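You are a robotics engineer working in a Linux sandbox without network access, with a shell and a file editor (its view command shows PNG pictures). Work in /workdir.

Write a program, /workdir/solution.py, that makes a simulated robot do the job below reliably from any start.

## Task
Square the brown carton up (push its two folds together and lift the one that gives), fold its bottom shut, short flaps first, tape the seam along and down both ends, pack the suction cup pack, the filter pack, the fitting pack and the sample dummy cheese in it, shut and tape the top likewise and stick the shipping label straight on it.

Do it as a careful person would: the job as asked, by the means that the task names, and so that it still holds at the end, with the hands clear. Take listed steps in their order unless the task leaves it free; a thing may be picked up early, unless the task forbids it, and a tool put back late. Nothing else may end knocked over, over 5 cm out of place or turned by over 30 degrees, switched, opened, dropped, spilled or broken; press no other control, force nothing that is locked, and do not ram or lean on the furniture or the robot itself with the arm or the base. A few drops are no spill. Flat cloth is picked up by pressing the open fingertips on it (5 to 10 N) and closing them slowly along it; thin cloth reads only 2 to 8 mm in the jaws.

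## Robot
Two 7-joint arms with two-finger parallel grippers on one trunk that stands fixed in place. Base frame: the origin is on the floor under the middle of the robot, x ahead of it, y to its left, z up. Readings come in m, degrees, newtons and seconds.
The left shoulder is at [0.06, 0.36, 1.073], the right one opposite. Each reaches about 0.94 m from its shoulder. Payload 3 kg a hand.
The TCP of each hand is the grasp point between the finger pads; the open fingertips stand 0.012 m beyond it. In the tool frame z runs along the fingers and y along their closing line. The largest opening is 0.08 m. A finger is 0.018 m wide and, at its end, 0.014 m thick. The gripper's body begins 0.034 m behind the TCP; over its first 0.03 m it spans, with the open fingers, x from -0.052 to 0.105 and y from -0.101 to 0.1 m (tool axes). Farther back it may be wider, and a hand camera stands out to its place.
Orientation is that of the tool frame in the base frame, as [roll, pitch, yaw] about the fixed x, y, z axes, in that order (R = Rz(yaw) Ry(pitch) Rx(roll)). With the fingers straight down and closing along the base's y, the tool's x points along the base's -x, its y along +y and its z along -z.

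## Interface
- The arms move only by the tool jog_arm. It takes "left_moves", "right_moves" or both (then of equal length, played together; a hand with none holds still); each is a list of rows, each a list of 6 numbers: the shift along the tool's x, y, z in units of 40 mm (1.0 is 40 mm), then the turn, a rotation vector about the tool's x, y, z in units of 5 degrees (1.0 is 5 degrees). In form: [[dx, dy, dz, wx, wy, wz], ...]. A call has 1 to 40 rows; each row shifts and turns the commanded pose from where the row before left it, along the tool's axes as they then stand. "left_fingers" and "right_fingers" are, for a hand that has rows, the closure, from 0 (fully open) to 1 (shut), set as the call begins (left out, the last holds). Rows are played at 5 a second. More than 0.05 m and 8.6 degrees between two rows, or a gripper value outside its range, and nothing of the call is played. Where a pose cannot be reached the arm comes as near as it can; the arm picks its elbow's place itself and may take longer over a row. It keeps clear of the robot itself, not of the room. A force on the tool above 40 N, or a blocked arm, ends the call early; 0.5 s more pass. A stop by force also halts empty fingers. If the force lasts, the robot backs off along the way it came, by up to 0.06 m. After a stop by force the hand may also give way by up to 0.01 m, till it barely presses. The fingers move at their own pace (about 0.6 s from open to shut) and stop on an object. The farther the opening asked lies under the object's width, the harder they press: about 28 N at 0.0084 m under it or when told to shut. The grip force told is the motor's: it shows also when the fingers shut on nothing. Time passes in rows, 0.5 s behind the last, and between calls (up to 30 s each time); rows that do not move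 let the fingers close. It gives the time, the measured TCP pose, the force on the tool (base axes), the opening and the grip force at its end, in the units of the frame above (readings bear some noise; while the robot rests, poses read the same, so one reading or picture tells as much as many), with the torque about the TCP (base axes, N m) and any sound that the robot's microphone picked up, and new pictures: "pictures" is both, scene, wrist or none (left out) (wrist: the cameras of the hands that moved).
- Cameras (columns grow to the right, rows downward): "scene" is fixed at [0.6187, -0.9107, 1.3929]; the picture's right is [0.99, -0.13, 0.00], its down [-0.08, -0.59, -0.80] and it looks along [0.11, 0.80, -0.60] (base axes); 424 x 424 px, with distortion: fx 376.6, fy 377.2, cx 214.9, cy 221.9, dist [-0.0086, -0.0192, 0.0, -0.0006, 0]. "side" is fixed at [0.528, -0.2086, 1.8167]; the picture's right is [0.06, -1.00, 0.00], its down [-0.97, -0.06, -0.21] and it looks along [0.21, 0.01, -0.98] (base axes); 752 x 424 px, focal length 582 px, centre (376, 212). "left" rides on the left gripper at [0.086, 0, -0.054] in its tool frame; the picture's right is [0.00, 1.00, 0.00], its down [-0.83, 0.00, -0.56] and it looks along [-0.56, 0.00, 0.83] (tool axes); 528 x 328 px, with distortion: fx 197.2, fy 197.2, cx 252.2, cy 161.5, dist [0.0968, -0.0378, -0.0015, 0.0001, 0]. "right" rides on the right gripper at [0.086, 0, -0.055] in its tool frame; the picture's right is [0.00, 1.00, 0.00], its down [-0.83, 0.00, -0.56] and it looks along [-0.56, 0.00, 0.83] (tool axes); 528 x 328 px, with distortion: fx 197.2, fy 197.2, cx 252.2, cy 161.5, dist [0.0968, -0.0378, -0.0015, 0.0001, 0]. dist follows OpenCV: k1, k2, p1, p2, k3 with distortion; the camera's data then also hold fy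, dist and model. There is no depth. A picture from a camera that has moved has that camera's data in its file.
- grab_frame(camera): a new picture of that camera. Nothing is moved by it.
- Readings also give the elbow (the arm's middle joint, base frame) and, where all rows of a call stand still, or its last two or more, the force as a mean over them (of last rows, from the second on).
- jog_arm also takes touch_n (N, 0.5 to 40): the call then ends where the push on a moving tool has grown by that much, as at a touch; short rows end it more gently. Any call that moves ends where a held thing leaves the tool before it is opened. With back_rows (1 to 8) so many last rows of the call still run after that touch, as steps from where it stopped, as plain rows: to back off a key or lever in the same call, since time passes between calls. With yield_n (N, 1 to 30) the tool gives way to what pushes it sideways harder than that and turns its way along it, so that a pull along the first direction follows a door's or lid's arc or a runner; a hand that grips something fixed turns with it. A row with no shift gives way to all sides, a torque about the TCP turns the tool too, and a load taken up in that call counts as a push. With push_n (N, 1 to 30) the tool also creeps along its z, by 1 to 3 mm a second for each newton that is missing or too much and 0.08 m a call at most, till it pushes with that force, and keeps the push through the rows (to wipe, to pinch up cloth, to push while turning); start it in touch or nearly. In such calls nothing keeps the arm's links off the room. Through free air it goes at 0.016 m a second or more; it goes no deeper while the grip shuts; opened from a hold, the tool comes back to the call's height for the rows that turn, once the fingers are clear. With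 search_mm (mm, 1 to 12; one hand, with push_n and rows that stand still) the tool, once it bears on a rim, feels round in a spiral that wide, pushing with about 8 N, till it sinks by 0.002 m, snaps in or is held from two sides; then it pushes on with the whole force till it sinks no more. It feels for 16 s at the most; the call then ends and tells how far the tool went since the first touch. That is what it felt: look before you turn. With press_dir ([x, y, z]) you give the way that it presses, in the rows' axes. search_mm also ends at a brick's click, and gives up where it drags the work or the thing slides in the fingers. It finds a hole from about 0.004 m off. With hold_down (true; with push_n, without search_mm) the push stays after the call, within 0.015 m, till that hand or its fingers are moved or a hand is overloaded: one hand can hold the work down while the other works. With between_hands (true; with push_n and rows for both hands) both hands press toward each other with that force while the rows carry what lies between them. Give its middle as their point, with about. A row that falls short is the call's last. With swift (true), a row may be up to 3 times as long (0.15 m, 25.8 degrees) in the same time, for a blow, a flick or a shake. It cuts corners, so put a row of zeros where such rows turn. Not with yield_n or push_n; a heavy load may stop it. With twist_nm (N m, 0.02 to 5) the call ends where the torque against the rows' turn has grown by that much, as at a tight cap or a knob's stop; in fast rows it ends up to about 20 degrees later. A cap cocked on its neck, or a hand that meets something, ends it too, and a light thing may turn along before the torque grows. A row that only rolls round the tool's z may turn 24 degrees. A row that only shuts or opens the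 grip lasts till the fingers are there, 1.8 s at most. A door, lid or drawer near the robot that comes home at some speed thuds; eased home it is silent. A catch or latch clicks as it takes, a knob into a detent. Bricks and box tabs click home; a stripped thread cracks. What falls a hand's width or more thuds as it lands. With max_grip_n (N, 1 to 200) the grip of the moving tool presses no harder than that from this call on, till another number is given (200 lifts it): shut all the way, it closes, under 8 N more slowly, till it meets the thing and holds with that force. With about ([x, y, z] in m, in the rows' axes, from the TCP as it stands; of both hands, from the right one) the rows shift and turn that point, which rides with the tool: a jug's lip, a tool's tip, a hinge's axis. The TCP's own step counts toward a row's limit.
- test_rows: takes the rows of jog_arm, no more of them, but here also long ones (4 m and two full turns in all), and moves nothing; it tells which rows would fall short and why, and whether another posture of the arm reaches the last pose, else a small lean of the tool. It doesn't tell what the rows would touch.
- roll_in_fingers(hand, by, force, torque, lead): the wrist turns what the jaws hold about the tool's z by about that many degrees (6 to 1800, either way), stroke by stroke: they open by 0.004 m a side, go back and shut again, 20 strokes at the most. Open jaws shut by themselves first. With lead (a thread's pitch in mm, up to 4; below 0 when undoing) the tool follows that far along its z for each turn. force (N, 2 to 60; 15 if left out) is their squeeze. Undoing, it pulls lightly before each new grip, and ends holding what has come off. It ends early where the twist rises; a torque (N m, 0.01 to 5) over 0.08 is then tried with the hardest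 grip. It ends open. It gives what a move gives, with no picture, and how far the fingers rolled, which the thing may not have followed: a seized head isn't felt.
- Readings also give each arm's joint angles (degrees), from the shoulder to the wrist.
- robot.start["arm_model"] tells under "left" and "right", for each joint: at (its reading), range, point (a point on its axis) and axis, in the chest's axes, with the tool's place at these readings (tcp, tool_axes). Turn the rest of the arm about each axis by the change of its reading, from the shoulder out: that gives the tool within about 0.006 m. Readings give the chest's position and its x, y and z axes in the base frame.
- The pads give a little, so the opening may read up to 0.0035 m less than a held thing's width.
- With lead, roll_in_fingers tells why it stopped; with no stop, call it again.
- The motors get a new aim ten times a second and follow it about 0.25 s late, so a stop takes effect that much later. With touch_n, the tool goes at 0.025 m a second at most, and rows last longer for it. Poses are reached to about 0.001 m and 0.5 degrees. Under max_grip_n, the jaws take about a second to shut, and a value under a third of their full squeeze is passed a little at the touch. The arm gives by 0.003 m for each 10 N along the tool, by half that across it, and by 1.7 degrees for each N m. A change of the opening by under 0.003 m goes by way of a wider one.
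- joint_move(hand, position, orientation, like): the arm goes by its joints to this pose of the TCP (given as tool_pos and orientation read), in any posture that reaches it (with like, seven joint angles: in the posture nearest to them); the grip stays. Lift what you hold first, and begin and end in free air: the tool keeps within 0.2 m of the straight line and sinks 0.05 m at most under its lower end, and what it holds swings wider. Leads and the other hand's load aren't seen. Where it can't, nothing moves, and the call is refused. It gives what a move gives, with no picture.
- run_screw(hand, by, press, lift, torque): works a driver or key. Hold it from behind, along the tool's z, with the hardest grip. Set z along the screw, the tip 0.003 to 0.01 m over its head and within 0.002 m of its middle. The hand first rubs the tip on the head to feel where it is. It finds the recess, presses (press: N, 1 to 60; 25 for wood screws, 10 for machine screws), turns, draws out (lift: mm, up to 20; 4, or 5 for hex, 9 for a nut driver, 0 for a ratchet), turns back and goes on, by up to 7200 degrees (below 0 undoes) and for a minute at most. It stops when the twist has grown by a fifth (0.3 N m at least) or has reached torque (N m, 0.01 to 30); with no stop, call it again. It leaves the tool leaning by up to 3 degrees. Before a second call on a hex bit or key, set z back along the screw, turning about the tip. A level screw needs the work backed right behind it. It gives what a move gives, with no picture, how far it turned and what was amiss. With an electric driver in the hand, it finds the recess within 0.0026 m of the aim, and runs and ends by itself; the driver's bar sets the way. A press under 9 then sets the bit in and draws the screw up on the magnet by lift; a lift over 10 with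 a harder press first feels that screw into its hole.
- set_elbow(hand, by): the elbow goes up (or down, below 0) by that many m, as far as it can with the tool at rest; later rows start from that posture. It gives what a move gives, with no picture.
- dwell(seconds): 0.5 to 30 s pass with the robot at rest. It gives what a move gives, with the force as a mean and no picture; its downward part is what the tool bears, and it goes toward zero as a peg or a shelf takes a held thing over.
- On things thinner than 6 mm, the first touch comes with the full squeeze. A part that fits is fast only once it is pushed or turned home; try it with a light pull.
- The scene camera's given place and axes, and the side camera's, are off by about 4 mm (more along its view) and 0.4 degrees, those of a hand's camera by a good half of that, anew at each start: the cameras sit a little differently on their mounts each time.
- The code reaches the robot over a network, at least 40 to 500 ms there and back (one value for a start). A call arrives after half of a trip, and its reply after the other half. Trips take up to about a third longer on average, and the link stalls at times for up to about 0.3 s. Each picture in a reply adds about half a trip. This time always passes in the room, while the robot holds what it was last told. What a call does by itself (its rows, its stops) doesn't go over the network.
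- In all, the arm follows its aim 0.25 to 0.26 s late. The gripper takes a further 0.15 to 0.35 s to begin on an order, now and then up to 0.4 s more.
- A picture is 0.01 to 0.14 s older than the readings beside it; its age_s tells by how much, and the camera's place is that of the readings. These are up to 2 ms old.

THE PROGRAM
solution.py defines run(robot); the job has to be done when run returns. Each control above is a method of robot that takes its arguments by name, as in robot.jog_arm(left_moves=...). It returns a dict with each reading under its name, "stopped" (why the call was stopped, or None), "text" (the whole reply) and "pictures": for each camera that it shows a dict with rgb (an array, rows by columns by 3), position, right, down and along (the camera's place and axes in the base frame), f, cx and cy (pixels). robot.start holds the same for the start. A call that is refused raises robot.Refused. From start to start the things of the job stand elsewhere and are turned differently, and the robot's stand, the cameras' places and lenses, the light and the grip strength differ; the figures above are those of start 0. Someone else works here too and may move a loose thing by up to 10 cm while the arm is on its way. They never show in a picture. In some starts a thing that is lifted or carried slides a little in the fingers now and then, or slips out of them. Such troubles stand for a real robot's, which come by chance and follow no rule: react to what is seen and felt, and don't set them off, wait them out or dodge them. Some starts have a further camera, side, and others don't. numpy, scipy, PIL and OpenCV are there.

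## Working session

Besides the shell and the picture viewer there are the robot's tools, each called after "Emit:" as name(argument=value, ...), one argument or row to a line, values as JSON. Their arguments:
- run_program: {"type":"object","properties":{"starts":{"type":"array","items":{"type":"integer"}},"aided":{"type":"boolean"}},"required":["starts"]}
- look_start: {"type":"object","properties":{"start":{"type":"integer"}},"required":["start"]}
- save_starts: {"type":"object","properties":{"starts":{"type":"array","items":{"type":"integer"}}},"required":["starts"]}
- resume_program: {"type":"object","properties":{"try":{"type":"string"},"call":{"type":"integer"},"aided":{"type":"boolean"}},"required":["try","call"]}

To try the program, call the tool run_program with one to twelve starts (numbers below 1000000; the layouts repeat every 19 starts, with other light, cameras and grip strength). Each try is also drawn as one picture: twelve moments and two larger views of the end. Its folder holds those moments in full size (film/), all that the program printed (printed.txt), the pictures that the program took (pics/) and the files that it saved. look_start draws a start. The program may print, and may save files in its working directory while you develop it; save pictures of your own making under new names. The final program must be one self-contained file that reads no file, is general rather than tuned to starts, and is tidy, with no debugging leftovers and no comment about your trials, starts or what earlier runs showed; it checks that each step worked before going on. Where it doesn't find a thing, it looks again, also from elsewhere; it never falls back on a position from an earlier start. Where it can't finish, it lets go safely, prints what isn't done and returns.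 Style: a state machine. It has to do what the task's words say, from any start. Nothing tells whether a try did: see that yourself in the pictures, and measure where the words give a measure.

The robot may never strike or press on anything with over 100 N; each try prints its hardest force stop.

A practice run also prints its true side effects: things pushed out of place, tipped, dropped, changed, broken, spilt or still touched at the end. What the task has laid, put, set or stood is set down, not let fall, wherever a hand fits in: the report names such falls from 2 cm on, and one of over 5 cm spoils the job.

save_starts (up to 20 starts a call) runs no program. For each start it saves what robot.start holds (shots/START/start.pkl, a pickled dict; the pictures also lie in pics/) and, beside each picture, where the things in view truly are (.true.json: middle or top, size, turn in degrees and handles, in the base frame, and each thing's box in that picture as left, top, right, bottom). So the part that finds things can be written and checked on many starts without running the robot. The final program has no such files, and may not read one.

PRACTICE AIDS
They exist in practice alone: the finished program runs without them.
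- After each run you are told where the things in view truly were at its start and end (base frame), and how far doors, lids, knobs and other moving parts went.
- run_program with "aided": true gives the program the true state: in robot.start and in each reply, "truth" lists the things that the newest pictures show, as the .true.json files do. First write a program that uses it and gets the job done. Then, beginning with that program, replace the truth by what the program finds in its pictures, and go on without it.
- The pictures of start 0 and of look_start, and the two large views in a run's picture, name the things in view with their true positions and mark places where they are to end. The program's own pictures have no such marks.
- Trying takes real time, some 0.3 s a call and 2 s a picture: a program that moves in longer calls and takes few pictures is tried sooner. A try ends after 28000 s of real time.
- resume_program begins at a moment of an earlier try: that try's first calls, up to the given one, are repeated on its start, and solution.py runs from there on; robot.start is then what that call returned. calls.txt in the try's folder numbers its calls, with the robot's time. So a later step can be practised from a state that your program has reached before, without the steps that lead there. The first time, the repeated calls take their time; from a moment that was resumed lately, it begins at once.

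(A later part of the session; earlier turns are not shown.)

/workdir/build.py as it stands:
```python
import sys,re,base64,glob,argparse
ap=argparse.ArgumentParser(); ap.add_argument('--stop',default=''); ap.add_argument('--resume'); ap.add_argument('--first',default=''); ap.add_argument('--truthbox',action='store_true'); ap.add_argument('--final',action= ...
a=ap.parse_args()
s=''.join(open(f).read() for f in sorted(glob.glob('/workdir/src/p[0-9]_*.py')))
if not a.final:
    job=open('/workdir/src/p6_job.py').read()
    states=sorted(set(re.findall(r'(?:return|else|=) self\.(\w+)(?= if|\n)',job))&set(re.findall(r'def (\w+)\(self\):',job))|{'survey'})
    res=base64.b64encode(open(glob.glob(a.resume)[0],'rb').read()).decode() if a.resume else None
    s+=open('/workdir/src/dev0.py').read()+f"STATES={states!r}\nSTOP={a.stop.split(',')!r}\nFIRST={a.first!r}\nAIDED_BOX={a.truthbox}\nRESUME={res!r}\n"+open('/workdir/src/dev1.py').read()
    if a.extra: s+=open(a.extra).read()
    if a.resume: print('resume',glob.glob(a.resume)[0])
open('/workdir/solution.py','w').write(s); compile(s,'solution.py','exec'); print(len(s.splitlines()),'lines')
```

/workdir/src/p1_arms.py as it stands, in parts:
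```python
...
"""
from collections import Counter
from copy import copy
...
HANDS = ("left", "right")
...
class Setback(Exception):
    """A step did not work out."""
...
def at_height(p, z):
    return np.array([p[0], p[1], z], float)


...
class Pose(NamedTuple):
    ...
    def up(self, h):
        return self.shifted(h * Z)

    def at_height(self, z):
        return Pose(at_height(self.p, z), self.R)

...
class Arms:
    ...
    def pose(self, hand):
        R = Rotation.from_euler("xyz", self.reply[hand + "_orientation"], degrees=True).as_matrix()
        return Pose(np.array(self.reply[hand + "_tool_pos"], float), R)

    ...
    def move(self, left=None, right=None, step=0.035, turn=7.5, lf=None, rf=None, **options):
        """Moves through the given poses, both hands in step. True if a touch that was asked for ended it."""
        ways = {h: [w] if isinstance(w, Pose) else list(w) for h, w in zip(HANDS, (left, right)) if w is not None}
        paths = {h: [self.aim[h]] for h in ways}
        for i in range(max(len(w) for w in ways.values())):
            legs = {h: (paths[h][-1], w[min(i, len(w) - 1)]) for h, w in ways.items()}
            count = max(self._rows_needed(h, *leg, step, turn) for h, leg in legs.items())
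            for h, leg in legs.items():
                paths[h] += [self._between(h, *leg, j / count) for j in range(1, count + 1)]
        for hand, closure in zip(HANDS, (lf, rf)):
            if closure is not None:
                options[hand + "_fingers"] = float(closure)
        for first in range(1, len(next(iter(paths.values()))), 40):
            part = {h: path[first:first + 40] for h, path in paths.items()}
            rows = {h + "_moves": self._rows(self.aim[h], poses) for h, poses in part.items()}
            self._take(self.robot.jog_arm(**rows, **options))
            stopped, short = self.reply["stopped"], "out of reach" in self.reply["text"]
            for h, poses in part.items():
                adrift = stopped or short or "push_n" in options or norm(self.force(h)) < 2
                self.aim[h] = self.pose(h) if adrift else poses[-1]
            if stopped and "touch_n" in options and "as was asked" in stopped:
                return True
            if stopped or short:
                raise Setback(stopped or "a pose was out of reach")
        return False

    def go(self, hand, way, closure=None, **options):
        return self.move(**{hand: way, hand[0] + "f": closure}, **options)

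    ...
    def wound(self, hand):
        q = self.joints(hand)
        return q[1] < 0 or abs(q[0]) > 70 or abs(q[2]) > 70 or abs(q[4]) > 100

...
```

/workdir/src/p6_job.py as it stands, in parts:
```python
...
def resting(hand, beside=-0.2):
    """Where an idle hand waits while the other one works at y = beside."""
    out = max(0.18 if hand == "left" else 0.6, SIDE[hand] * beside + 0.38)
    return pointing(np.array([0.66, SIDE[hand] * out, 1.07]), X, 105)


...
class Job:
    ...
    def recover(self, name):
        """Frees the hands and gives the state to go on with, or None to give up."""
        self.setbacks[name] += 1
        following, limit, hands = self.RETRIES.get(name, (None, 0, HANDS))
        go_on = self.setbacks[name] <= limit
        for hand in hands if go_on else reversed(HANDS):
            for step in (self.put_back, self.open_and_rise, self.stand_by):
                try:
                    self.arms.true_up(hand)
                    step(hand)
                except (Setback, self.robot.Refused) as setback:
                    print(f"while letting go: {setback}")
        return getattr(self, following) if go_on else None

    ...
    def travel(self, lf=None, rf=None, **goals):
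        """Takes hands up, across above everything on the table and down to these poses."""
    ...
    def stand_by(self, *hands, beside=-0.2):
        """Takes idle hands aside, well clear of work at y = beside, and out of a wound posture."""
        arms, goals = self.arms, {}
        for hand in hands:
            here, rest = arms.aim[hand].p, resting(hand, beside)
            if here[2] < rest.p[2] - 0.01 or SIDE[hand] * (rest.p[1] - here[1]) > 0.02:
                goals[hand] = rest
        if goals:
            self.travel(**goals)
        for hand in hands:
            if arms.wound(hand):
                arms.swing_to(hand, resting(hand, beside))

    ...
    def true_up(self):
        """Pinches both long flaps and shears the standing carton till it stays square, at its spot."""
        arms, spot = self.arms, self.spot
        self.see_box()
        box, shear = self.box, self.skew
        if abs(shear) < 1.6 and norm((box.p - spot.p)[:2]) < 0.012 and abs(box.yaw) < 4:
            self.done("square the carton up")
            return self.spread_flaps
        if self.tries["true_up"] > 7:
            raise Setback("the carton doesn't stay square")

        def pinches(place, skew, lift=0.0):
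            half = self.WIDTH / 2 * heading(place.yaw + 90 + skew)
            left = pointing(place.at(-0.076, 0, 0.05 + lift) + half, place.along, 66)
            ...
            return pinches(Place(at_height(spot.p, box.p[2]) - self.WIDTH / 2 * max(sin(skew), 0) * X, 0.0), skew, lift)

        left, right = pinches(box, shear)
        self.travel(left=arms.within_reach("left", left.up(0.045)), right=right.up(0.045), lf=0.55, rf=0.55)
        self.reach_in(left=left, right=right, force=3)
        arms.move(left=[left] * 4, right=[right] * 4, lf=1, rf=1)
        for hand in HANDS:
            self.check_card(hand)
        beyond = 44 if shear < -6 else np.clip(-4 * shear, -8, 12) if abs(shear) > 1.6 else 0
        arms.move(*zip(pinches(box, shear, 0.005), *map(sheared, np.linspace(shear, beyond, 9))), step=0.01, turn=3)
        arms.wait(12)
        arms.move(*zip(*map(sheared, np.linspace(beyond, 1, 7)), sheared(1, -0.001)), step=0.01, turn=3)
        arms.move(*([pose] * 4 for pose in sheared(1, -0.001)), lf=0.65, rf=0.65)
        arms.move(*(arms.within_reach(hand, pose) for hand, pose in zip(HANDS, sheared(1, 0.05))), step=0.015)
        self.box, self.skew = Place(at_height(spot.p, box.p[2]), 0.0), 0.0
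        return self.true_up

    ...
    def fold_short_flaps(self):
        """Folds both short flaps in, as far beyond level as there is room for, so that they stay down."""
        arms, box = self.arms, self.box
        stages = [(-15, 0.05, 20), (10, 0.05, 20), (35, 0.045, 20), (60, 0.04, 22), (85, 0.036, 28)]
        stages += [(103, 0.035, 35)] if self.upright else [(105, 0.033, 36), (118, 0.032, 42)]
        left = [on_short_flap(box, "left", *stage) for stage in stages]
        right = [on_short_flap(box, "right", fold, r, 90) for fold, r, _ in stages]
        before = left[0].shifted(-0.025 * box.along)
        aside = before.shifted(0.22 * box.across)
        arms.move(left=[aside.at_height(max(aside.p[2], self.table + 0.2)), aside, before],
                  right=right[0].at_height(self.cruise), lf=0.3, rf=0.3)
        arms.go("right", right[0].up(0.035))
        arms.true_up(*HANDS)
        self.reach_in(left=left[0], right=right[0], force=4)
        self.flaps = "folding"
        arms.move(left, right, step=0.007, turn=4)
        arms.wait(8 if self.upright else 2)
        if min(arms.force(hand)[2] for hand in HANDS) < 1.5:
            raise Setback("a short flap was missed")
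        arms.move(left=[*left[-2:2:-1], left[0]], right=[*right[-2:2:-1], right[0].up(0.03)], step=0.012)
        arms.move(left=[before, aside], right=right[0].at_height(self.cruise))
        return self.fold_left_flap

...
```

View /workdir/v/a.png

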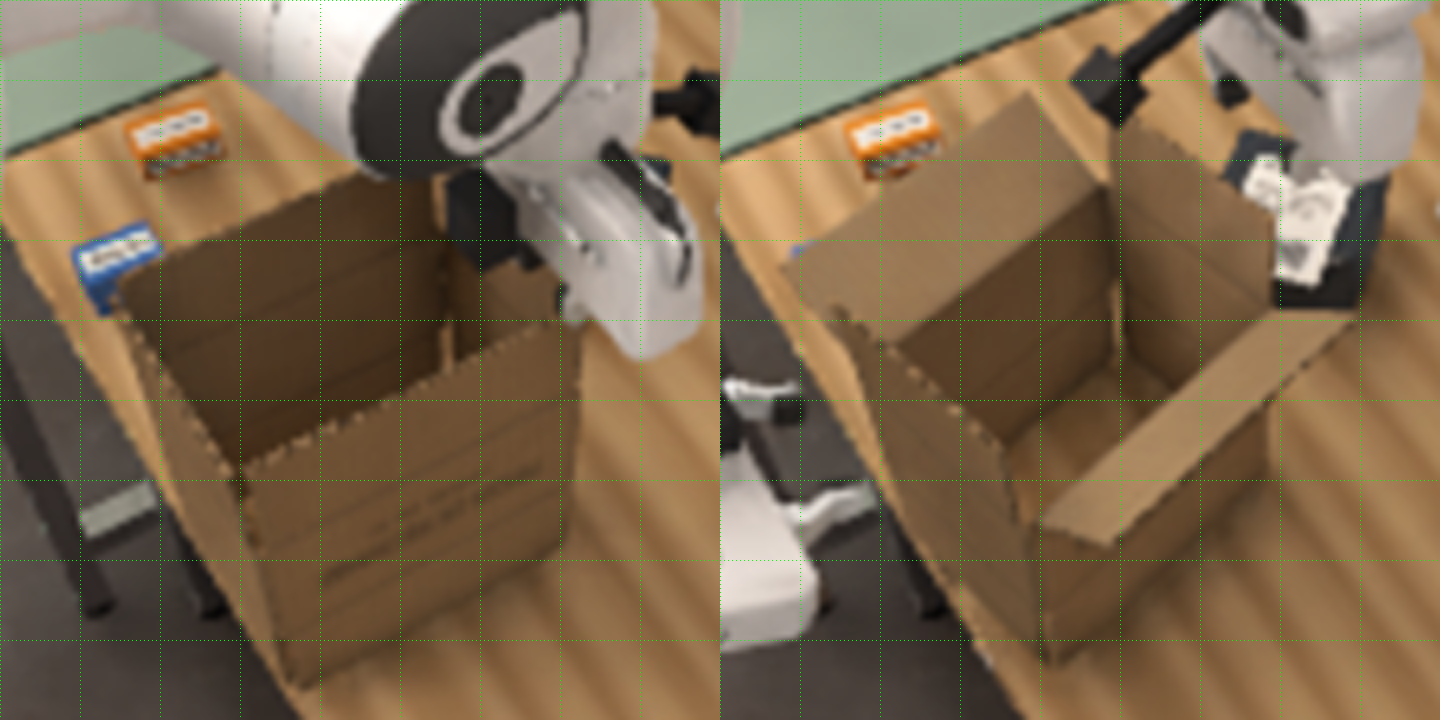

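```bash
cd /workdir && for s in 38 30; do echo == $s; sed -n '1,/STATE spread_flaps/p' runs/049_start$s/log.txt | grep -v "^#" | cut -c1-130; done
```

```text
== 38
STATE survey call 0 t=0 00:15:52
    find brown carton at 0.686 -0.284 yaw -76 score 1.25 err 0.9 -1.2 mm 0.0 deg
    find suction cup pack at 0.606 0.104 yaw 158 score 0.82 err -1.0 -1.0 mm 0.3 deg
    find filter pack at 0.691 0.003 yaw 52 score 0.75 err 0.0 -1.0 mm -0.3 deg
    find fitting pack at 0.772 0.055 yaw 77 score 0.68 err 0.0 -1.0 mm -0.3 deg
    find sample dummy cheese at 0.777 0.194 yaw 0 score 0.80 err -2.0 -2.0 mm -3.0 deg
    find gun (array([ 0.6296, -0.5596,  0.7397]), np.float64(1.2), 0.71) ([[0.629, -0.557, 0.769]], 1.0)
    find brown carton at 0.686 -0.284 yaw -76 score 1.25 err -0.1 -1.2 mm 0.0 deg
    find shipping label NONE
    find shipping label at 0.873 0.015 yaw 3 score 0.71 err 1.0 -2.0 mm 0.7 deg
STATE clear_room call 13 t=24 00:16:41
    find filter pack at 0.691 0.004 yaw 52 score 0.80 err 0.0 0.0 mm -0.3 deg
    find filter pack at 0.695 0.074 yaw 165 score 0.82 err -1.0 1.0 mm 1.0 deg
STATE clear_room call 25 t=50 00:17:32
    find fitting pack at 0.772 0.055 yaw 77 score 0.83 err 0.0 -1.0 mm -0.3 deg
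    find fitting pack at 0.733 -0.012 yaw 78 score 0.83 err 0.0 -0.3 mm 0.3 deg
STATE clear_room call 34 t=72 00:18:11
    find fitting pack at 0.733 -0.012 yaw 78 score 0.83 err 0.0 -0.3 mm 0.3 deg
    find fitting pack at 0.595 -0.013 yaw 77 score 0.83 err 0.0 -1.3 mm -0.3 deg
STATE clear_room call 43 t=92 00:18:59
    find fitting pack at 0.595 -0.012 yaw 77 score 0.82 err 0.0 -0.3 mm -0.3 deg
    find fitting pack at 0.586 0.215 yaw 85 score 0.80 err -1.0 0.0 mm 0.0 deg
STATE clear_room call 55 t=116 00:19:48
STATE lay_straight call 55 t=116 00:19:50
    find brown carton at 0.685 -0.284 yaw -76 score 1.22 err -1.1 -1.2 mm 0.0 deg
STATE lay_straight call 63 t=136 00:20:24
    find brown carton at 0.641 -0.204 yaw -90 score 1.19 err 1.0 -1.0 mm 0.0 deg
STATE square_up call 65 t=138 00:20:31
STATE stand_up call 71 t=165 00:21:20
STATE true_up call 79 t=191 00:22:13
    truebox [ 0.7155 -0.2115  0.9117] yaw 0.0 skew -26.0 | [0.683, -0.281, 0.864] yaw 0.0 tilt 90 bb=0 bt=0 bw=116 fb=0 ft=0 lb=0 
    box [ 0.7184 -0.211   0.9117] yaw 0.2 skew -25.7 score 0.63 up 0.03
PRINT true_up: a pose was out of reach
STATE true_up call 88 t=216 00:22:59
    truebox [ 0.7155 -0.2115  0.9117] yaw 0.0 skew -26.0 | [0.683, -0.281, 0.864] yaw 0.0 tilt 90 bb=0 bt=0 bw=116 fb=0 ft=0 lb=0 
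    box [ 0.7184 -0.211   0.9117] yaw 0.0 skew -25.7 score 0.58 up 0.03
    truth [0.691, -0.266, 0.869] 0.0 90 bb=-1 bw=45 fb=0 lb=-6 lt=0 lw=135 rb=-2 rt=0 rw=135
STATE true_up call 99 t=256 00:24:45
    truebox [ 0.691  -0.2105  0.9117] yaw 0.0 skew 1.8 | [0.693, -0.287, 0.864] yaw 0.0 tilt 90 bb=0 bt=0 bw=88 fb=0 ft=1 lb=-2 lw
    box [ 0.6926 -0.2096  0.9117] yaw 0.2 skew 1.7 score 0.55 up 0.03
    truth [0.686, -0.287, 0.87] 0.0 90 bb=0 bw=97 fb=0 lb=-1 lt=0 lw=83 rb=-1 rt=0 rw=83
STATE true_up call 111 t=296 00:26:07
    truebox [ 0.692  -0.211   0.9117] yaw 0.0 skew 0.5 | [0.693, -0.288, 0.864] yaw 0.0 tilt 90 bb=0 bt=-1 bw=90 fb=0 ft=2 lb=-1 l
    box [ 0.6944 -0.2106  0.9117] yaw 0.6 skew 1.3 score 0.55 up 0.03
STATE spread_flaps call 114 t=304 00:26:20
== 30
STATE survey call 0 t=0 00:15:52
    find brown carton at 0.709 -0.305 yaw -72 score 1.30 err -0.2 -1.7 mm 0.0 deg
    find suction cup pack at 0.780 0.138 yaw 78 score 0.79 err -2.0 -0.0 mm 0.3 deg
    find filter pack at 0.712 -0.042 yaw 80 score 0.74 err -1.0 1.0 mm 0.0 deg
    find fitting pack NONE
    find fitting pack NONE
    find fitting pack at 0.862 -0.016 yaw 12 score 0.67 err -3.0 0.0 mm -0.3 deg
    find sample dummy cheese at 0.651 0.158 yaw 0 score 0.84 err -1.0 -1.0 mm 41.0 deg
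    find gun (array([ 0.6782, -0.6109,  0.7399]), np.float64(-11.1), 0.79) ([[0.679, -0.609, 0.769]], -11.0)
    find brown carton at 0.709 -0.305 yaw -72 score 1.30 err -0.2 -1.7 mm 0.0 deg
    find shipping label at 0.890 0.094 yaw -3 score 0.76 err -1.0 -0.0 mm 0.3 deg
STATE clear_room call 15 t=27 00:16:49
    find filter pack at 0.713 -0.044 yaw 80 score 0.81 err 0.0 -1.0 mm 0.0 deg
    find filter pack at 0.696 0.037 yaw 118 score 0.79 err 0.0 -0.0 mm 0.3 deg
STATE clear_room call 27 t=56 00:17:42
    find suction cup pack at 0.781 0.138 yaw 78 score 0.85 err -1.0 -0.0 mm 0.3 deg
    find suction cup pack at 0.732 0.137 yaw 77 score 0.84 err -1.0 -0.0 mm -0.3 deg
STATE clear_room call 36 t=77 00:18:21
    find fitting pack at 0.864 -0.016 yaw 12 score 0.76 err -1.0 0.0 mm -0.3 deg
    find fitting pack at 0.786 -0.036 yaw 12 score 0.78 err -0.3 0.3 mm -0.3 deg
STATE clear_room call 46 t=105 00:19:21
    find fitting pack at 0.786 -0.036 yaw 12 score 0.78 err -0.3 0.3 mm -0.3 deg
    find fitting pack at 0.599 0.060 yaw 5 score 0.80 err -1.0 0.0 mm 0.0 deg
STATE clear_room call 59 t=137 00:20:17
STATE lay_straight call 59 t=137 00:20:19
    find brown carton at 0.710 -0.304 yaw -72 score 1.29 err 0.8 -0.7 mm 0.0 deg
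STATE lay_straight call 67 t=158 00:20:52
    find brown carton at 0.660 -0.282 yaw -89 score 1.25 err -0.3 -0.0 mm -0.3 deg
STATE square_up call 69 t=160 00:20:59
STATE stand_up call 76 t=189 00:21:49
STATE true_up call 84 t=216 00:22:56
    truebox [ 0.7095 -0.211   0.9119] yaw 0.0 skew -25.3 | [0.678, -0.281, 0.864] yaw 0.0 tilt 90 bb=0 bt=0 bw=115 fb=0 ft=0 lb=0 
    box [ 0.7106 -0.211   0.9119] yaw -0.2 skew -24.3 score 0.62 up 0.03
    truth [0.692, -0.265, 0.867] 1.0 88 bb=-1 bw=47 fb=2 lb=-5 lt=0 lw=133 rb=-2 rt=0 rw=133
STATE true_up call 96 t=262 00:24:50
    truebox [ 0.6935 -0.21    0.9119] yaw 0.0 skew 0.9 | [0.695, -0.287, 0.864] yaw 0.0 tilt 90 bb=0 bt=0 bw=89 fb=0 ft=1 lb=-2 lw
    box [ 0.6954 -0.21    0.9119] yaw 1.1 skew 3.1 score 0.57 up 0.03
    truth [0.679, -0.286, 0.869] 0.0 91 bb=0 bw=101 fb=-1 lb=-1 lt=0 lw=79 rb=-1 rt=0 rw=79
STATE true_up call 108 t=304 00:26:13
    truebox [ 0.692  -0.2105  0.9119] yaw 0.0 skew -1.9 | [0.69, -0.287, 0.864] yaw 0.0 tilt 90 bb=0 bt=0 bw=92 fb=0 ft=1 lb=-1 lw
    box [ 0.6934 -0.2106  0.9119] yaw -0.6 skew -2.1 score 0.57 up 0.03
    truth [0.696, -0.286, 0.868] 0.0 90 bb=0 bw=81 fb=0 lb=-1 lt=0 lw=99 rb=-1 rt=0 rw=99
STATE true_up call 120 t=346 00:27:43
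    truebox [ 0.6925 -0.21    0.9119] yaw 0.0 skew 2.0 | [0.695, -0.287, 0.864] yaw 0.0 tilt 90 bb=0 bt=0 bw=88 fb=0 ft=2 lb=-1 lw
    box [ 0.6936 -0.2096  0.9119] yaw -0.3 skew 1.9 score 0.57 up 0.03
    truth [0.685, -0.286, 0.868] 1.0 90 bb=0 bt=0 bw=98 fb=1 lb=-1 lt=0 lw=82 rb=-1 rw=82
STATE true_up call 132 t=389 00:29:17
    truebox [ 0.694  -0.21    0.9119] yaw 0.0 skew 2.1 | [0.697, -0.287, 0.864] yaw 0.0 tilt 90 bb=0 bt=0 bw=88 fb=0 ft=1 lb=-1 lw
    box [ 0.695  -0.21    0.9119] yaw 0.6 skew 2.3 score 0.58 up 0.03
    truth [0.681, -0.287, 0.869] 0.0 90 bb=0 bw=99 fb=0 lb=-1 lt=0 lw=81 rb=-1 rt=0 rw=81
STATE true_up call 144 t=431 00:30:40
    truebox [ 0.693  -0.209   0.9119] yaw 0.0 skew -0.2 | [0.693, -0.286, 0.864] yaw 0.0 tilt 90 bb=0 bt=0 bw=90 fb=0 ft=1 lb=-1 l
    box [ 0.695  -0.2094  0.9119] yaw 0.8 skew 2.2 score 0.58 up 0.03
    truth [0.677, -0.285, 0.868] 0.0 90 bb=0 bw=101 fb=0 lb=-1 lt=0 lw=79 rb=-1 rt=0 rw=79
STATE true_up call 156 t=475 00:32:19
    truebox [ 0.6905 -0.21    0.9119] yaw 0.0 skew -1.8 | [0.689, -0.287, 0.864] yaw 0.0 tilt 90 bb=0 bt=0 bw=92 fb=0 ft=1 lb=-1 l
    box [ 0.6914 -0.2096  0.9119] yaw -0.3 skew -0.9 score 0.58 up 0.03
STATE spread_flaps call 159 t=483 00:32:34
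```

```bash
cd /workdir && sed -n '/STATE stand_up/,/STATE true_up call 99/p' runs/049_start38/log.txt | cut -c1-420 | head -32; sed -n '/STATE square_up/,/STATE stand_up/p' runs/049_start30/log.txt | cut -c1-250
```

```text
STATE stand_up call 71 t=165 00:21:20
# 72 travel:1089 t=170 L[0.486 -0.201 0.882] F[0 0 0] w0.0559 q[116 99 -62 98 81 -28 -70] R[0.662 -0.599 1.081] F[0 -1 0] w0.0479 q[-8 29 -16 76 2 90 -24]
# 73 reach_in:1107 t=173 L[0.534 -0.200 0.873] F[1 0 0] w0.0559 q[107 99 -62 92 76 -30 -68]
# 74 stand_up:1358 t=175 L[0.535 -0.200 0.873] F[0 0 0] w0.0031 q[107 100 -62 91 78 -29 -70]
# 75 stand_up:1367 t=184 L[0.643 -0.150 0.986] F[0 0 -1] w0.0031 q[82 50 -53 84 41 45 3]
# 76 stand_up:1367 t=185 L[0.661 -0.142 0.985] F[-0 -1 0] w0.0031 q[82 57 -60 78 40 52 24]
# 77 stand_up:1369 t=188 L[0.661 -0.143 0.969] F[0 0 1] w0.0031 q[82 58 -58 78 40 51 24] STOP touch
# 78 stand_up:1370 t=190 L[0.661 -0.143 0.970] F[-0 1 -0] w0.0399 q[81 58 -58 78 40 51 24]
# 79 stand_up:1372 t=191 L[0.642 -0.145 1.018] F[0 0 -1] w0.0399 q[85 53 -61 80 37 54 26]
STATE true_up call 79 t=191 00:22:13
# 80 travel:1089 t=193 L[0.659 0.184 1.080] F[-0 -0 -0] w0.0399 q[60 38 -62 82 32 95 -3]
# 81 travel:1089 t=197 R[0.713 -0.210 1.095] F[0 -0 -0] w0.0801 q[14 34 -4 64 5 97 11]
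# 82 look right ['see_box', 'look_from']
    truebox [ 0.7155 -0.2115  0.9117] yaw 0.0 skew -26.0 | [0.683, -0.281, 0.864] yaw 0.0 tilt 90 bb=0 bt=0 bw=116 fb=0 ft=0 lb=0 lw=64 rb=0 rw=64
    box [ 0.7184 -0.211   0.9117] yaw 0.2 skew -25.7 score 0.63 up 0.03
# 83 travel:1089 t=203 L[0.674 -0.141 1.050] F[1 0 1] w0.0360 q[80 55 -61 71 36 58 26] R[0.766 -0.279 1.049] F[0 0 0] w0.0363 q[-9 31 21 81 -11 68 -168] >>left hand out of reach, approached as far as the arm can: row 24 (row 24: the arm would meet the other arm; short by 0.004 m and 0.0 degrees)
PRINT true_up: a pose was out of reach
# 84 open_and_rise:1072 t=205 L[0.675 -0.141 1.050] F[0 0 -0] w0.0562 q[80 55 -61 71 36 58 26]
# 85 travel:1089 t=208 L[0.663 0.180 1.083] F[-1 -0 -1] w0.0562 q[59 38 -62 80 33 96 -2]
# 86 open_and_rise:1072 t=209 R[0.766 -0.279 1.049] F[0 0 0] w0.0567 q[-9 31 21 81 -11 68 -168]
# 87 open_and_rise:1074 t=211 R[0.762 -0.277 1.104] F[-1 -1 -0] w0.0567 q[-9 29 21 75 -11 76 -168]
# 88 travel:1089 t=216 R[0.663 -0.601 1.079] F[-1 0 0] w0.0567 q[-12 28 -10 76 -0 90 -22]
STATE true_up call 88 t=216 00:22:59
# 89 travel:1089 t=220 R[0.726 -0.211 1.093] F[-0 -1 -0] w0.0799 q[13 38 -2 58 4 98 11]
# 90 look right ['see_box', 'look_from']
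    truebox [ 0.7155 -0.2115  0.9117] yaw 0.0 skew -26.0 | [0.683, -0.281, 0.864] yaw 0.0 tilt 90 bb=0 bt=0 bw=116 fb=0 ft=0 lb=0 lw=64 rb=0 rw=64
    box [ 0.7184 -0.211   0.9117] yaw 0.0 skew -25.7 score 0.58 up 0.03
# 91 travel:1089 t=227 L[0.672 -0.143 1.015] F[1 -0 -1] w0.0361 q[81 57 -61 74 39 54 25] R[0.762 -0.279 1.020] F[-1 0 -0] w0.0364 q[-11 32 23 84 -13 65 -166]
# 92 reach_in:1107 t=230 L[0.669 -0.140 0.972] F[0 0 0] w0.0361 q[81 58 -59 78 40 49 25] R[0.764 -0.279 0.973] F[2 0 -0] w0.0364 q[-11 35 22 87 -15 60 -165]
# 93 true_up:1403 t=231 L[0.672 -0.142 0.972] F[-0 0 -1] w0.0030 q[81 59 -58 77 40 49 25] R[0.764 -0.281 0.974] F[-0 -0 0] w0.0030 q[-11 34 22 87 -14 59 -166]
# 94 true_up:1407 t=237 L[0.508 -0.156 0.977] F[3 -1 -0] w0.0030 q[111 49 -68 106 37 42 31] R[0.773 -0.266 0.978] F[-3 2 -0] w0.0030 q[-10 36 22 83 -15 62 -164]
# 95 wait:260 t=249 L[0.508 -0.156 0.977] F[3 -1 0] w0.0030 q[111 49 -68 106 37 42 31] R[0.773 -0.266 0.978] F[-3 1 -0] w0.0030 q[-10 36 22 83 -15 62 -164]
STATE square_up call 69 t=160 00:20:59
# 70 travel:1089 t=166 L[0.659 -0.085 0.781] F[1 -1 1] w0.0481 q[27 59 14 72 -15 51 -46] R[0.661 -0.488 0.781] F[0 0 1] w0.0478 q[-8 40 -9 105 35 47 48]
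# 71 reach_in:1107 t=168 L[0.656 -0.087 0.754] F[-0 1 1] w0.0481 q[28 62 13 71 -16 49 -45] R[0.663 -0.483 0.758] F[-0 -0 -0] w0.0478 q[-8 43 -8 104 36 45 47]
# 72 square_up:1321 t=172 R[0.663 -0.464 0.759] F[0 -8 -1] w0.0478 q[-6 42 -7 105 37 44 49]
# 73 square_up:1341 t=176 L[0.659 -0.094 0.787] F[-1 4 -1] w0.0481 q[21 57 19 78 -11 41 -50] R[0.663 -0.433 0.856] F[1 -5 1] w0.0478 q[5 29 -14 112 25 44 63]
# 74 square_up:1341 t=186 L[0.659 -0.163 0.782] F[-1 0 0] w0.0476 q[19 66 28 72 -5 32 -57] R[0.663 -0.448 0.895] F[1 -0 -0] w0.0478 q[3 26 -14 111 24 49 62]
# 75 square_up:1341 t=187 L[0.658 -0.161 0.774] F[-1 0 0] w0.0476 q[20 66 27 71 -5 33 -57] R[0.663 -0.452 0.895] F[-0 -0 -0] w0.0478 q[3 26 -14 111 24 49 62]
# 76 square_up:1345 t=189 L[0.657 -0.150 0.776] F[1 -0 -0] w0.0476 q[18 64 27 75 -5 31 -57] R[0.662 -0.475 0.895] F[0 0 1] w0.0478 q[0 26 -15 110 25 50 59]
STATE stand_up call 76 t=189 00:21:49
```

```bash
cd /workdir && grep -ho ">>.*out of reach.*" runs/04*/log.txt | sort | uniq -c | sort -rn | cut -c1-260 | head; python3 - <<'E'
import re
def sub(f,a,b,n=1):
    s=open(f).read(); assert s.count(a)>=1,(f,a); open(f,'w').write(s.replace(a,b) if n==0 else s.replace(a,b,n))
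A='src/p1_arms.py'; J='src/p6_job.py'
sub(A,'from collections import Counter','import re\nfrom collections import Counter')
sub(A,'''            if stopped or short:
                raise Setback(stopped or "a pose was out of reach")
        return False
''','''            if stopped:
                raise Setback(stopped)
            if short:
                rest = {h: path[first + self._nearly_reached():] for h, path in paths.items()}
                return all(rest.values()) and self.move(**rest, step=step, turn=turn, **options)
        return False

    def _nearly_reached(self):
        """The number of the row that fell short, if it did so by so little that the move can go on."""
        misses = re.findall(r"row (\\d+):.*?short by ([\\d.]+) m and ([\\d.]+) deg", self.reply["text"])
        if not misses or any(float(shift) > 0.008 or float(turn) > 4 for _, shift, turn in misses):
            raise Setback("a pose was out of reach")
        return max(int(row) for row, _, _ in misses)
''')
sub(A,'abs(q[0]) > 70 or abs(q[2]) > 70 or abs(q[4]) > 100','abs(q[0]) > 55 or abs(q[2]) > 40 or abs(q[4]) > 100')
sub(J,'for hand in hands if go_on else reversed(HANDS):','for hand in reversed(hands if go_on else HANDS):')
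sub(J,'''        if goals:
            self.travel(**goals)
        for hand in hands:
            if arms.wound(hand):
''','''        stuck = False
        try:
            if goals:
                self.travel(**goals)
        except Setback:
            stuck = True
            if any(arms.pose(hand).p[2] < self.cruise - 0.02 for hand in goals):
                raise
        for hand in hands:
            if arms.wound(hand) or stuck and hand in goals:
''')
sub(J,'if abs(shear) < 1.6 and norm','if abs(shear) < 3.5 and norm')
sub(J,'beyond = 44 if shear < -6 else np.clip(-4 * shear, -8, 12) if abs(shear) > 1.6 else 0','beyond = 44 if shear < -9 else np.clip(-3 * shear, -12, 16) if abs(shear) > 3 else 0')
sub(J,'''        arms.move(left=[aside.at_height(max(aside.p[2], self.table + 0.2)), aside, before],
                  right=right[0].at_height(self.cruise), lf=0.3, rf=0.3)
        arms.go("right", right[0].up(0.035))
''','''        self.travel(left=resting("left"), right=right[0].at_height(self.cruise), lf=0.3, rf=0.3)
        self.stand_by("left")
        arms.go("left", [aside.at_height(max(aside.p[2], self.table + 0.2)), aside, before])
        arms.go("right", right[0].up(0.035))
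''')
E
python3 build.py && python3 - < /tmp/lint.py
```

```text
      1 >>right hand out of reach, approached as far as the arm can: row 8 (row 8: the arm would meet the other arm; short by 0.014 m and 1.0 degrees)
      1 >>right hand out of reach, approached as far as the arm can: row 26 (row 26: the arm would meet the other arm; short by 0.01 m and 0.0 degrees) STOP stopped in row 26 (right hand): the force on the tool passed its limit at 40 N (the readings are from a
      1 >>right hand out of reach, approached as far as the arm can: row 12 (row 12: the arm is stretched; short by 0.01 m and 1.0 degrees)
      1 >>right hand out of reach, approached as far as the arm can: row 12 (row 12: the arm is stretched; short by 0.007 m and 1.0 degrees)
      1 >>right hand out of reach, approached as far as the arm can: row 12 (row 12: the arm is stretched; short by 0.006 m and 1.0 degrees)
      1 >>right hand out of reach, approached as far as the arm can: row 11 (row 11: the arm is stretched; short by 0.014 m and 2.0 degrees)
      1 >>right hand out of reach, approached as far as the arm can: row 11 (row 11: the arm is stretched; short by 0.007 m and 1.0 degrees)
      1 >>right hand out of reach, approached as far as the arm can: row 11 (row 11: joint 5, 6 at its end (1 is at the shoulder); short by 0.004 m and 0.0 degrees) >>heard: snap
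      1 >>right hand out of reach, approached as far as the arm can: row 10 (row 10: the arm is stretched; short by 0.011 m and 2.0 degrees)
      1 >>right hand out of reach, approached as far as the arm can: row 10 (row 10: the arm is stretched; short by 0.008 m and 1.0 degrees)
1971 lines
never used __getattr__
```

Emit:
run_program(
  starts=[48,57,49,44,39,41,43,45,46,47,50,51],
  aided=true,
)

```text
start 48: the program ran to its end; ended at 961 s after 352 calls; force stops 0; side effects: none; picture: runs/051_start48/film.png
truly, at the start (base frame, m): brown carton middle [0.691, -0.274, 0.742], turned -76.0 degrees; suction cup pack middle [0.808, 0.021, 0.758], turned -81.0 degrees; brown carton inside top [0.65, -0.284, 0.818], turned -76.0 degrees; filter pack middle [0.668, -0.082, 0.76], turned 155.0 degrees; fitting pack middle [0.733, 0.198, 0.754], turned -6.0 degrees; sample dummy cheese middle [0.707, -0.002, 0.758], turned 12.0 degrees; shipping label middle [0.92, -0.097, 0.815], turned -50.0 degrees; brown carton left bottom flap middle [0.604, -0.264, 0.748], turned to 0.0 degrees (shut 90.0, open 0.0); brown carton front bottom flap middle [0.607, -0.294, 0.742], turned to 0.0 degrees (shut 90.0, open 0.0); brown carton back bottom flap middle [0.643, -0.44, 0.751], turned to 0.0 degrees (shut 90.0, open 0.0); brown carton left wall middle [0.684, -0.245, 0.748], turned to 2.0 degrees (shut 90.0, open 0.0); brown carton right bottom flap middle [0.654, -0.468, 0.744], turned to -0.0 degrees (shut 90.0, open 0.0); brown carton back wall middle [0.727, -0.42, 0.751], turned to 178.0 degrees (shut 90.0, open 0.0); brown carton right wall middle [0.734, -0.449, 0.744], turned to 2.0 degrees (shut 90.0, open 0.0); brown carton left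 top flap middle [0.764, -0.225, 0.748], turned to 0.0 degrees (shut 90.0, open 0.0); brown carton front top flap middle [0.775, -0.254, 0.742], turned to 0.0 degrees (shut 90.0, open 0.0)
truly, at the end (base frame, m): brown carton middle [0.677, -0.125, 0.79], turned -179.0 degrees; suction cup pack middle [0.718, -0.043, 0.765], turned -180.0 degrees; brown carton inside top [0.676, -0.049, 0.748], turned -179.0 degrees; filter pack middle [0.635, -0.048, 0.767], turned 2.0 degrees; fitting pack middle [0.632, -0.049, 0.801], turned -179.0 degrees; sample dummy cheese middle [0.714, -0.045, 0.801], turned 65.0 degrees; shipping label middle [0.668, -0.078, 0.84], turned -89.0 degrees; brown carton back top flap middle [0.674, -0.01, 0.838], turned to 89.8 degrees (shut 90.0, open 0.0); brown carton back wall middle [0.674, 0.028, 0.79], turned to 90.6 degrees (shut 90.0, open 0.0); brown carton right top flap middle [0.606, -0.049, 0.834], turned to 89.7 degrees (shut 90.0, open 0.0); brown carton left top flap middle [0.744, -0.048, 0.834], turned to 89.7 degrees (shut 90.0, open 0.0); blue tape gun middle [0.783, -0.699, 0.769], turned 17.0 degrees; brown carton front top flap middle [0.676, -0.087, 0.838], turned to 89.8 degrees (shut 90.0, open 0.0); brown carton right wall middle [0.568, -0.05, 0.79], turned to 89.4 degrees (shut 90.0, open 0.0); brown carton left wall middle [0.782, -0.047, 0.79], turned to 89.4 degrees (shut 90.0, open 0.0); brown carton back bottom flap middle [0.674, -0.01, 0.742], turned to 89.9 degrees (shut 90.0, open 0.0)
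truly, parts that move: brown carton left bottom flap turns from 90 (shut) to 0 (open) degrees: 0 at the start, -5.1 to 111 on the way, 89.7 at the end; brown carton front bottom flap turns from 90 (shut) to 0 (open) degrees: 0 at the start, -107 to 90.3 on the way, 89.9 at the end; brown carton back bottom flap turns from 90 (shut) to 0 (open) degrees: 0 at the start, -109.1 to 90.3 on the way, 89.9 at the end; brown carton left wall turns from 90 (shut) to 0 (open) degrees: 2 at the start, 2 to 133.4 on the way, 89.4 at the end; brown carton right bottom flap turns from 90 (shut) to 0 (open) degrees: -0 at the start, -2.1 to 107.3 on the way, 89.7 at the end; brown carton back wall turns from 90 (shut) to 0 (open) degrees: 178 at the start, 46.6 to 178 on the way, 90.6 at the end; brown carton right wall turns from 90 (shut) to 0 (open) degrees: 2 at the start, 2 to 133.4 on the way, 89.4 at the end; brown carton left top flap turns from 90 (shut) to 0 (open) degrees: 0 at the start, 0 to 97.8 on the way, 89.7 at the end
cut_tape: the tape was not heard to snap
cut_tape: the tape was not heard to snap
stick_label: a pose was out of reach
Not done: stick the label on

start 57: the program crashed; ended at 1541 s after 1252 calls; force stops 0; side effects: sp carton left top is still touched; sp carton right top is still touched; picture: runs/051_start57/film.png
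truly, at the start (base frame, m): brown carton middle [0.667, -0.21, 0.742], turned -76.0 degrees; suction cup pack middle [0.607, 0.105, 0.758], turned -22.0 degrees; brown carton inside top [0.627, -0.22, 0.818], turned -76.0 degrees; filter pack middle [0.691, 0.004, 0.76], turned 52.0 degrees; fitting pack middle [0.772, 0.056, 0.754], turned 77.0 degrees; sample dummy cheese middle [0.779, 0.196, 0.758], turned -177.0 degrees; shipping label middle [0.872, 0.017, 0.815], turned -88.0 degrees; brown carton back bottom flap middle [0.62, -0.376, 0.751], turned to 0.0 degrees (shut 90.0, open 0.0); brown carton front bottom flap middle [0.584, -0.231, 0.742], turned to 0.0 degrees (shut 90.0, open 0.0); brown carton left bottom flap middle [0.58, -0.201, 0.748], turned to 0.0 degrees (shut 90.0, open 0.0); brown carton back wall middle [0.704, -0.355, 0.751], turned to 178.0 degrees (shut 90.0, open 0.0); brown carton left wall middle [0.66, -0.181, 0.748], turned to 2.0 degrees (shut 90.0, open 0.0); brown carton back top flap middle [0.788, -0.334, 0.751], turned to 0.0 degrees (shut 90.0, open 0.0); blue tape gun middle [0.722, -0.538, 0.769], turned 1.0 degrees; brown carton front top flap middle [0.751, -0.189, 0.742], turned to 0.0 degrees (shut 90.0, open 0.0); brown carton left top flap middle [0.74, -0.161, 0.748], turned to 0.0 degrees (shut 90.0, open 0.0)
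truly, at the end (base frame, m): brown carton middle [0.695, -0.271, 0.79], turned 174.0 degrees; suction cup pack middle [0.752, -0.198, 0.765], turned 174.0 degrees; brown carton inside top [0.703, -0.194, 0.748], turned 174.0 degrees; filter pack middle [0.663, -0.188, 0.767], turned 175.0 degrees; fitting pack middle [0.661, -0.19, 0.801], turned 175.0 degrees; sample dummy cheese middle [0.74, -0.197, 0.801], turned 141.0 degrees; shipping label middle [0.872, 0.017, 0.815], turned -88.0 degrees; brown carton right top flap middle [0.615, -0.185, 0.868], turned to 29.1 degrees (shut 90.0, open 0.0); brown carton left top flap middle [0.776, -0.201, 0.852], turned to 61.4 degrees (shut 90.0, open 0.0); brown carton right wall middle [0.597, -0.183, 0.79], turned to 90.2 degrees (shut 90.0, open 0.0); brown carton left wall middle [0.809, -0.205, 0.79], turned to 90.2 degrees (shut 90.0, open 0.0); brown carton back top flap middle [0.714, -0.087, 0.861], turned to -53.0 degrees (shut 90.0, open 0.0); brown carton front top flap middle [0.692, -0.301, 0.861], turned to -53.6 degrees (shut 90.0, open 0.0); brown carton right bottom flap middle [0.635, -0.188, 0.745], turned to 89.7 degrees (shut 90.0, open 0.0); brown carton left bottom flap middle [0.771, -0.201, 0.745], turned to 89.7 degrees (shut 90.0, open 0.0); brown carton back wall middle [0.711, -0.118, 0.79], turned to 89.8 degrees (shut 90.0, open 0.0)
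truly, parts that move: brown carton back bottom flap turns from 90 (shut) to 0 (open) degrees: 0 at the start, -110.1 to 90.3 on the way, 90 at the end; brown carton front bottom flap turns from 90 (shut) to 0 (open) degrees: 0 at the start, -107.7 to 90.3 on the way, 90 at the end; brown carton left bottom flap turns from 90 (shut) to 0 (open) degrees: 0 at the start, -4.4 to 111 on the way, 89.7 at the end; brown carton back wall turns from 90 (shut) to 0 (open) degrees: 178 at the start, 45 to 178 on the way, 89.8 at the end; brown carton left wall turns from 90 (shut) to 0 (open) degrees: 2 at the start, 2 to 135 on the way, 90.2 at the end; brown carton back top flap turns from 90 (shut) to 0 (open) degrees: 0 at the start, -107.5 to 8.1 on the way, -53 at the end; brown carton front top flap turns from 90 (shut) to 0 (open) degrees: 0 at the start, -108.4 to 4.8 on the way, -53.6 at the end; brown carton left top flap turns from 90 (shut) to 0 (open) degrees: 0 at the start, 0 to 62.8 on the way, 61.4 at the end
 job.run()
         ~~~~~~~^^
  File "solution.py", line 1040, in run
    state = state()
  File "solution.py", line 1959, in g
    return f(self)
  File "solution.py", line 1464, in fold_short_flaps
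    arms.move(left, right, step=0.007, turn=4)
    ~~~~~~~~~^^^^^^^^^^^^^^^^^^^^^^^^^^^^^^^^^
  File "solution.py", line 228, in move
    return all(rest.values()) and self.move(**rest, step=step, turn=turn, **options)
                                  ~~~~~~~~~^^^^^^^^^^^^^^^^^^^^^^^^^^^^^^^^^^^^^^^^^
  File "solution.py", line 228, in move
    return all(rest.values()) and self.move(**rest, step=step, turn=turn, **options)
                                  ~~~~~~~~~^^^^^^^^^^^^^^^^^^^^^^^^^^^^^^^^^^^^^^^^^
  File "solution.py", line 228, in move
    return all(rest.values()) and self.move(**rest, step=step, turn=turn, **options)
                                  ~~~~~~~~~^^^^^^^^^^^^^^^^^^^^^^^^^^^^^^^^^^^^^^^^^
  [Previous line repeated 981 more times]
  File "solution.py", line 217, in move
    self._take(self.robot.jog_arm(**rows, **options))
               ~~~~~~~~~~~~~~~~~~^^^^^^^^^^^^^^^^^^^
  File "solution.py", line 1831, in call
    try: o=f(**k)
           ~^^^^^
    ~~~~~~~~~^^^^^^^^^^^^^^^^^^^^^^^^^^^^^^^^^^^^^^^^^^^^^^^^^^^^^^^^^^^^^^^^^^^^^^^^^^^^^^^^^^^^
    for chunk in iterable:
                 ^^^^^^^^
    yield from _iterencode_dict(o, _current_indent_level)
    yield from chunks
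    yield from chunks
    yield from chunks
    yield buf + _floatstr(value)
                ~~~~~~~~~^^^^^^^
RecursionError: maximum recursion depth exceeded

start 49: the program ran to its end; ended at 877 s after 348 calls; force stops 0; side effects: none; picture: runs/051_start49/film.png
truly, at the start (base frame, m): brown carton middle [0.686, -0.232, 0.742], turned -72.0 degrees; suction cup pack middle [0.781, 0.138, 0.758], turned 78.0 degrees; brown carton inside top [0.646, -0.245, 0.818], turned -72.0 degrees; filter pack middle [0.713, -0.043, 0.76], turned 80.0 degrees; fitting pack middle [0.865, -0.016, 0.754], turned 12.0 degrees; sample dummy cheese middle [0.652, 0.159, 0.758], turned -41.0 degrees; shipping label middle [0.89, 0.094, 0.815], turned -93.0 degrees; brown carton front bottom flap middle [0.604, -0.26, 0.742], turned to 0.0 degrees (shut 90.0, open 0.0); brown carton left bottom flap middle [0.599, -0.23, 0.748], turned to 0.0 degrees (shut 90.0, open 0.0); brown carton back bottom flap middle [0.652, -0.402, 0.751], turned to 0.0 degrees (shut 90.0, open 0.0); brown carton left wall middle [0.677, -0.204, 0.748], turned to 2.0 degrees (shut 90.0, open 0.0); brown carton back wall middle [0.734, -0.374, 0.751], turned to 178.0 degrees (shut 90.0, open 0.0); brown carton left top flap middle [0.755, -0.177, 0.748], turned to 0.0 degrees (shut 90.0, open 0.0); brown carton front top flap middle [0.768, -0.205, 0.742], turned to 0.0 degrees (shut 90.0, open 0.0)
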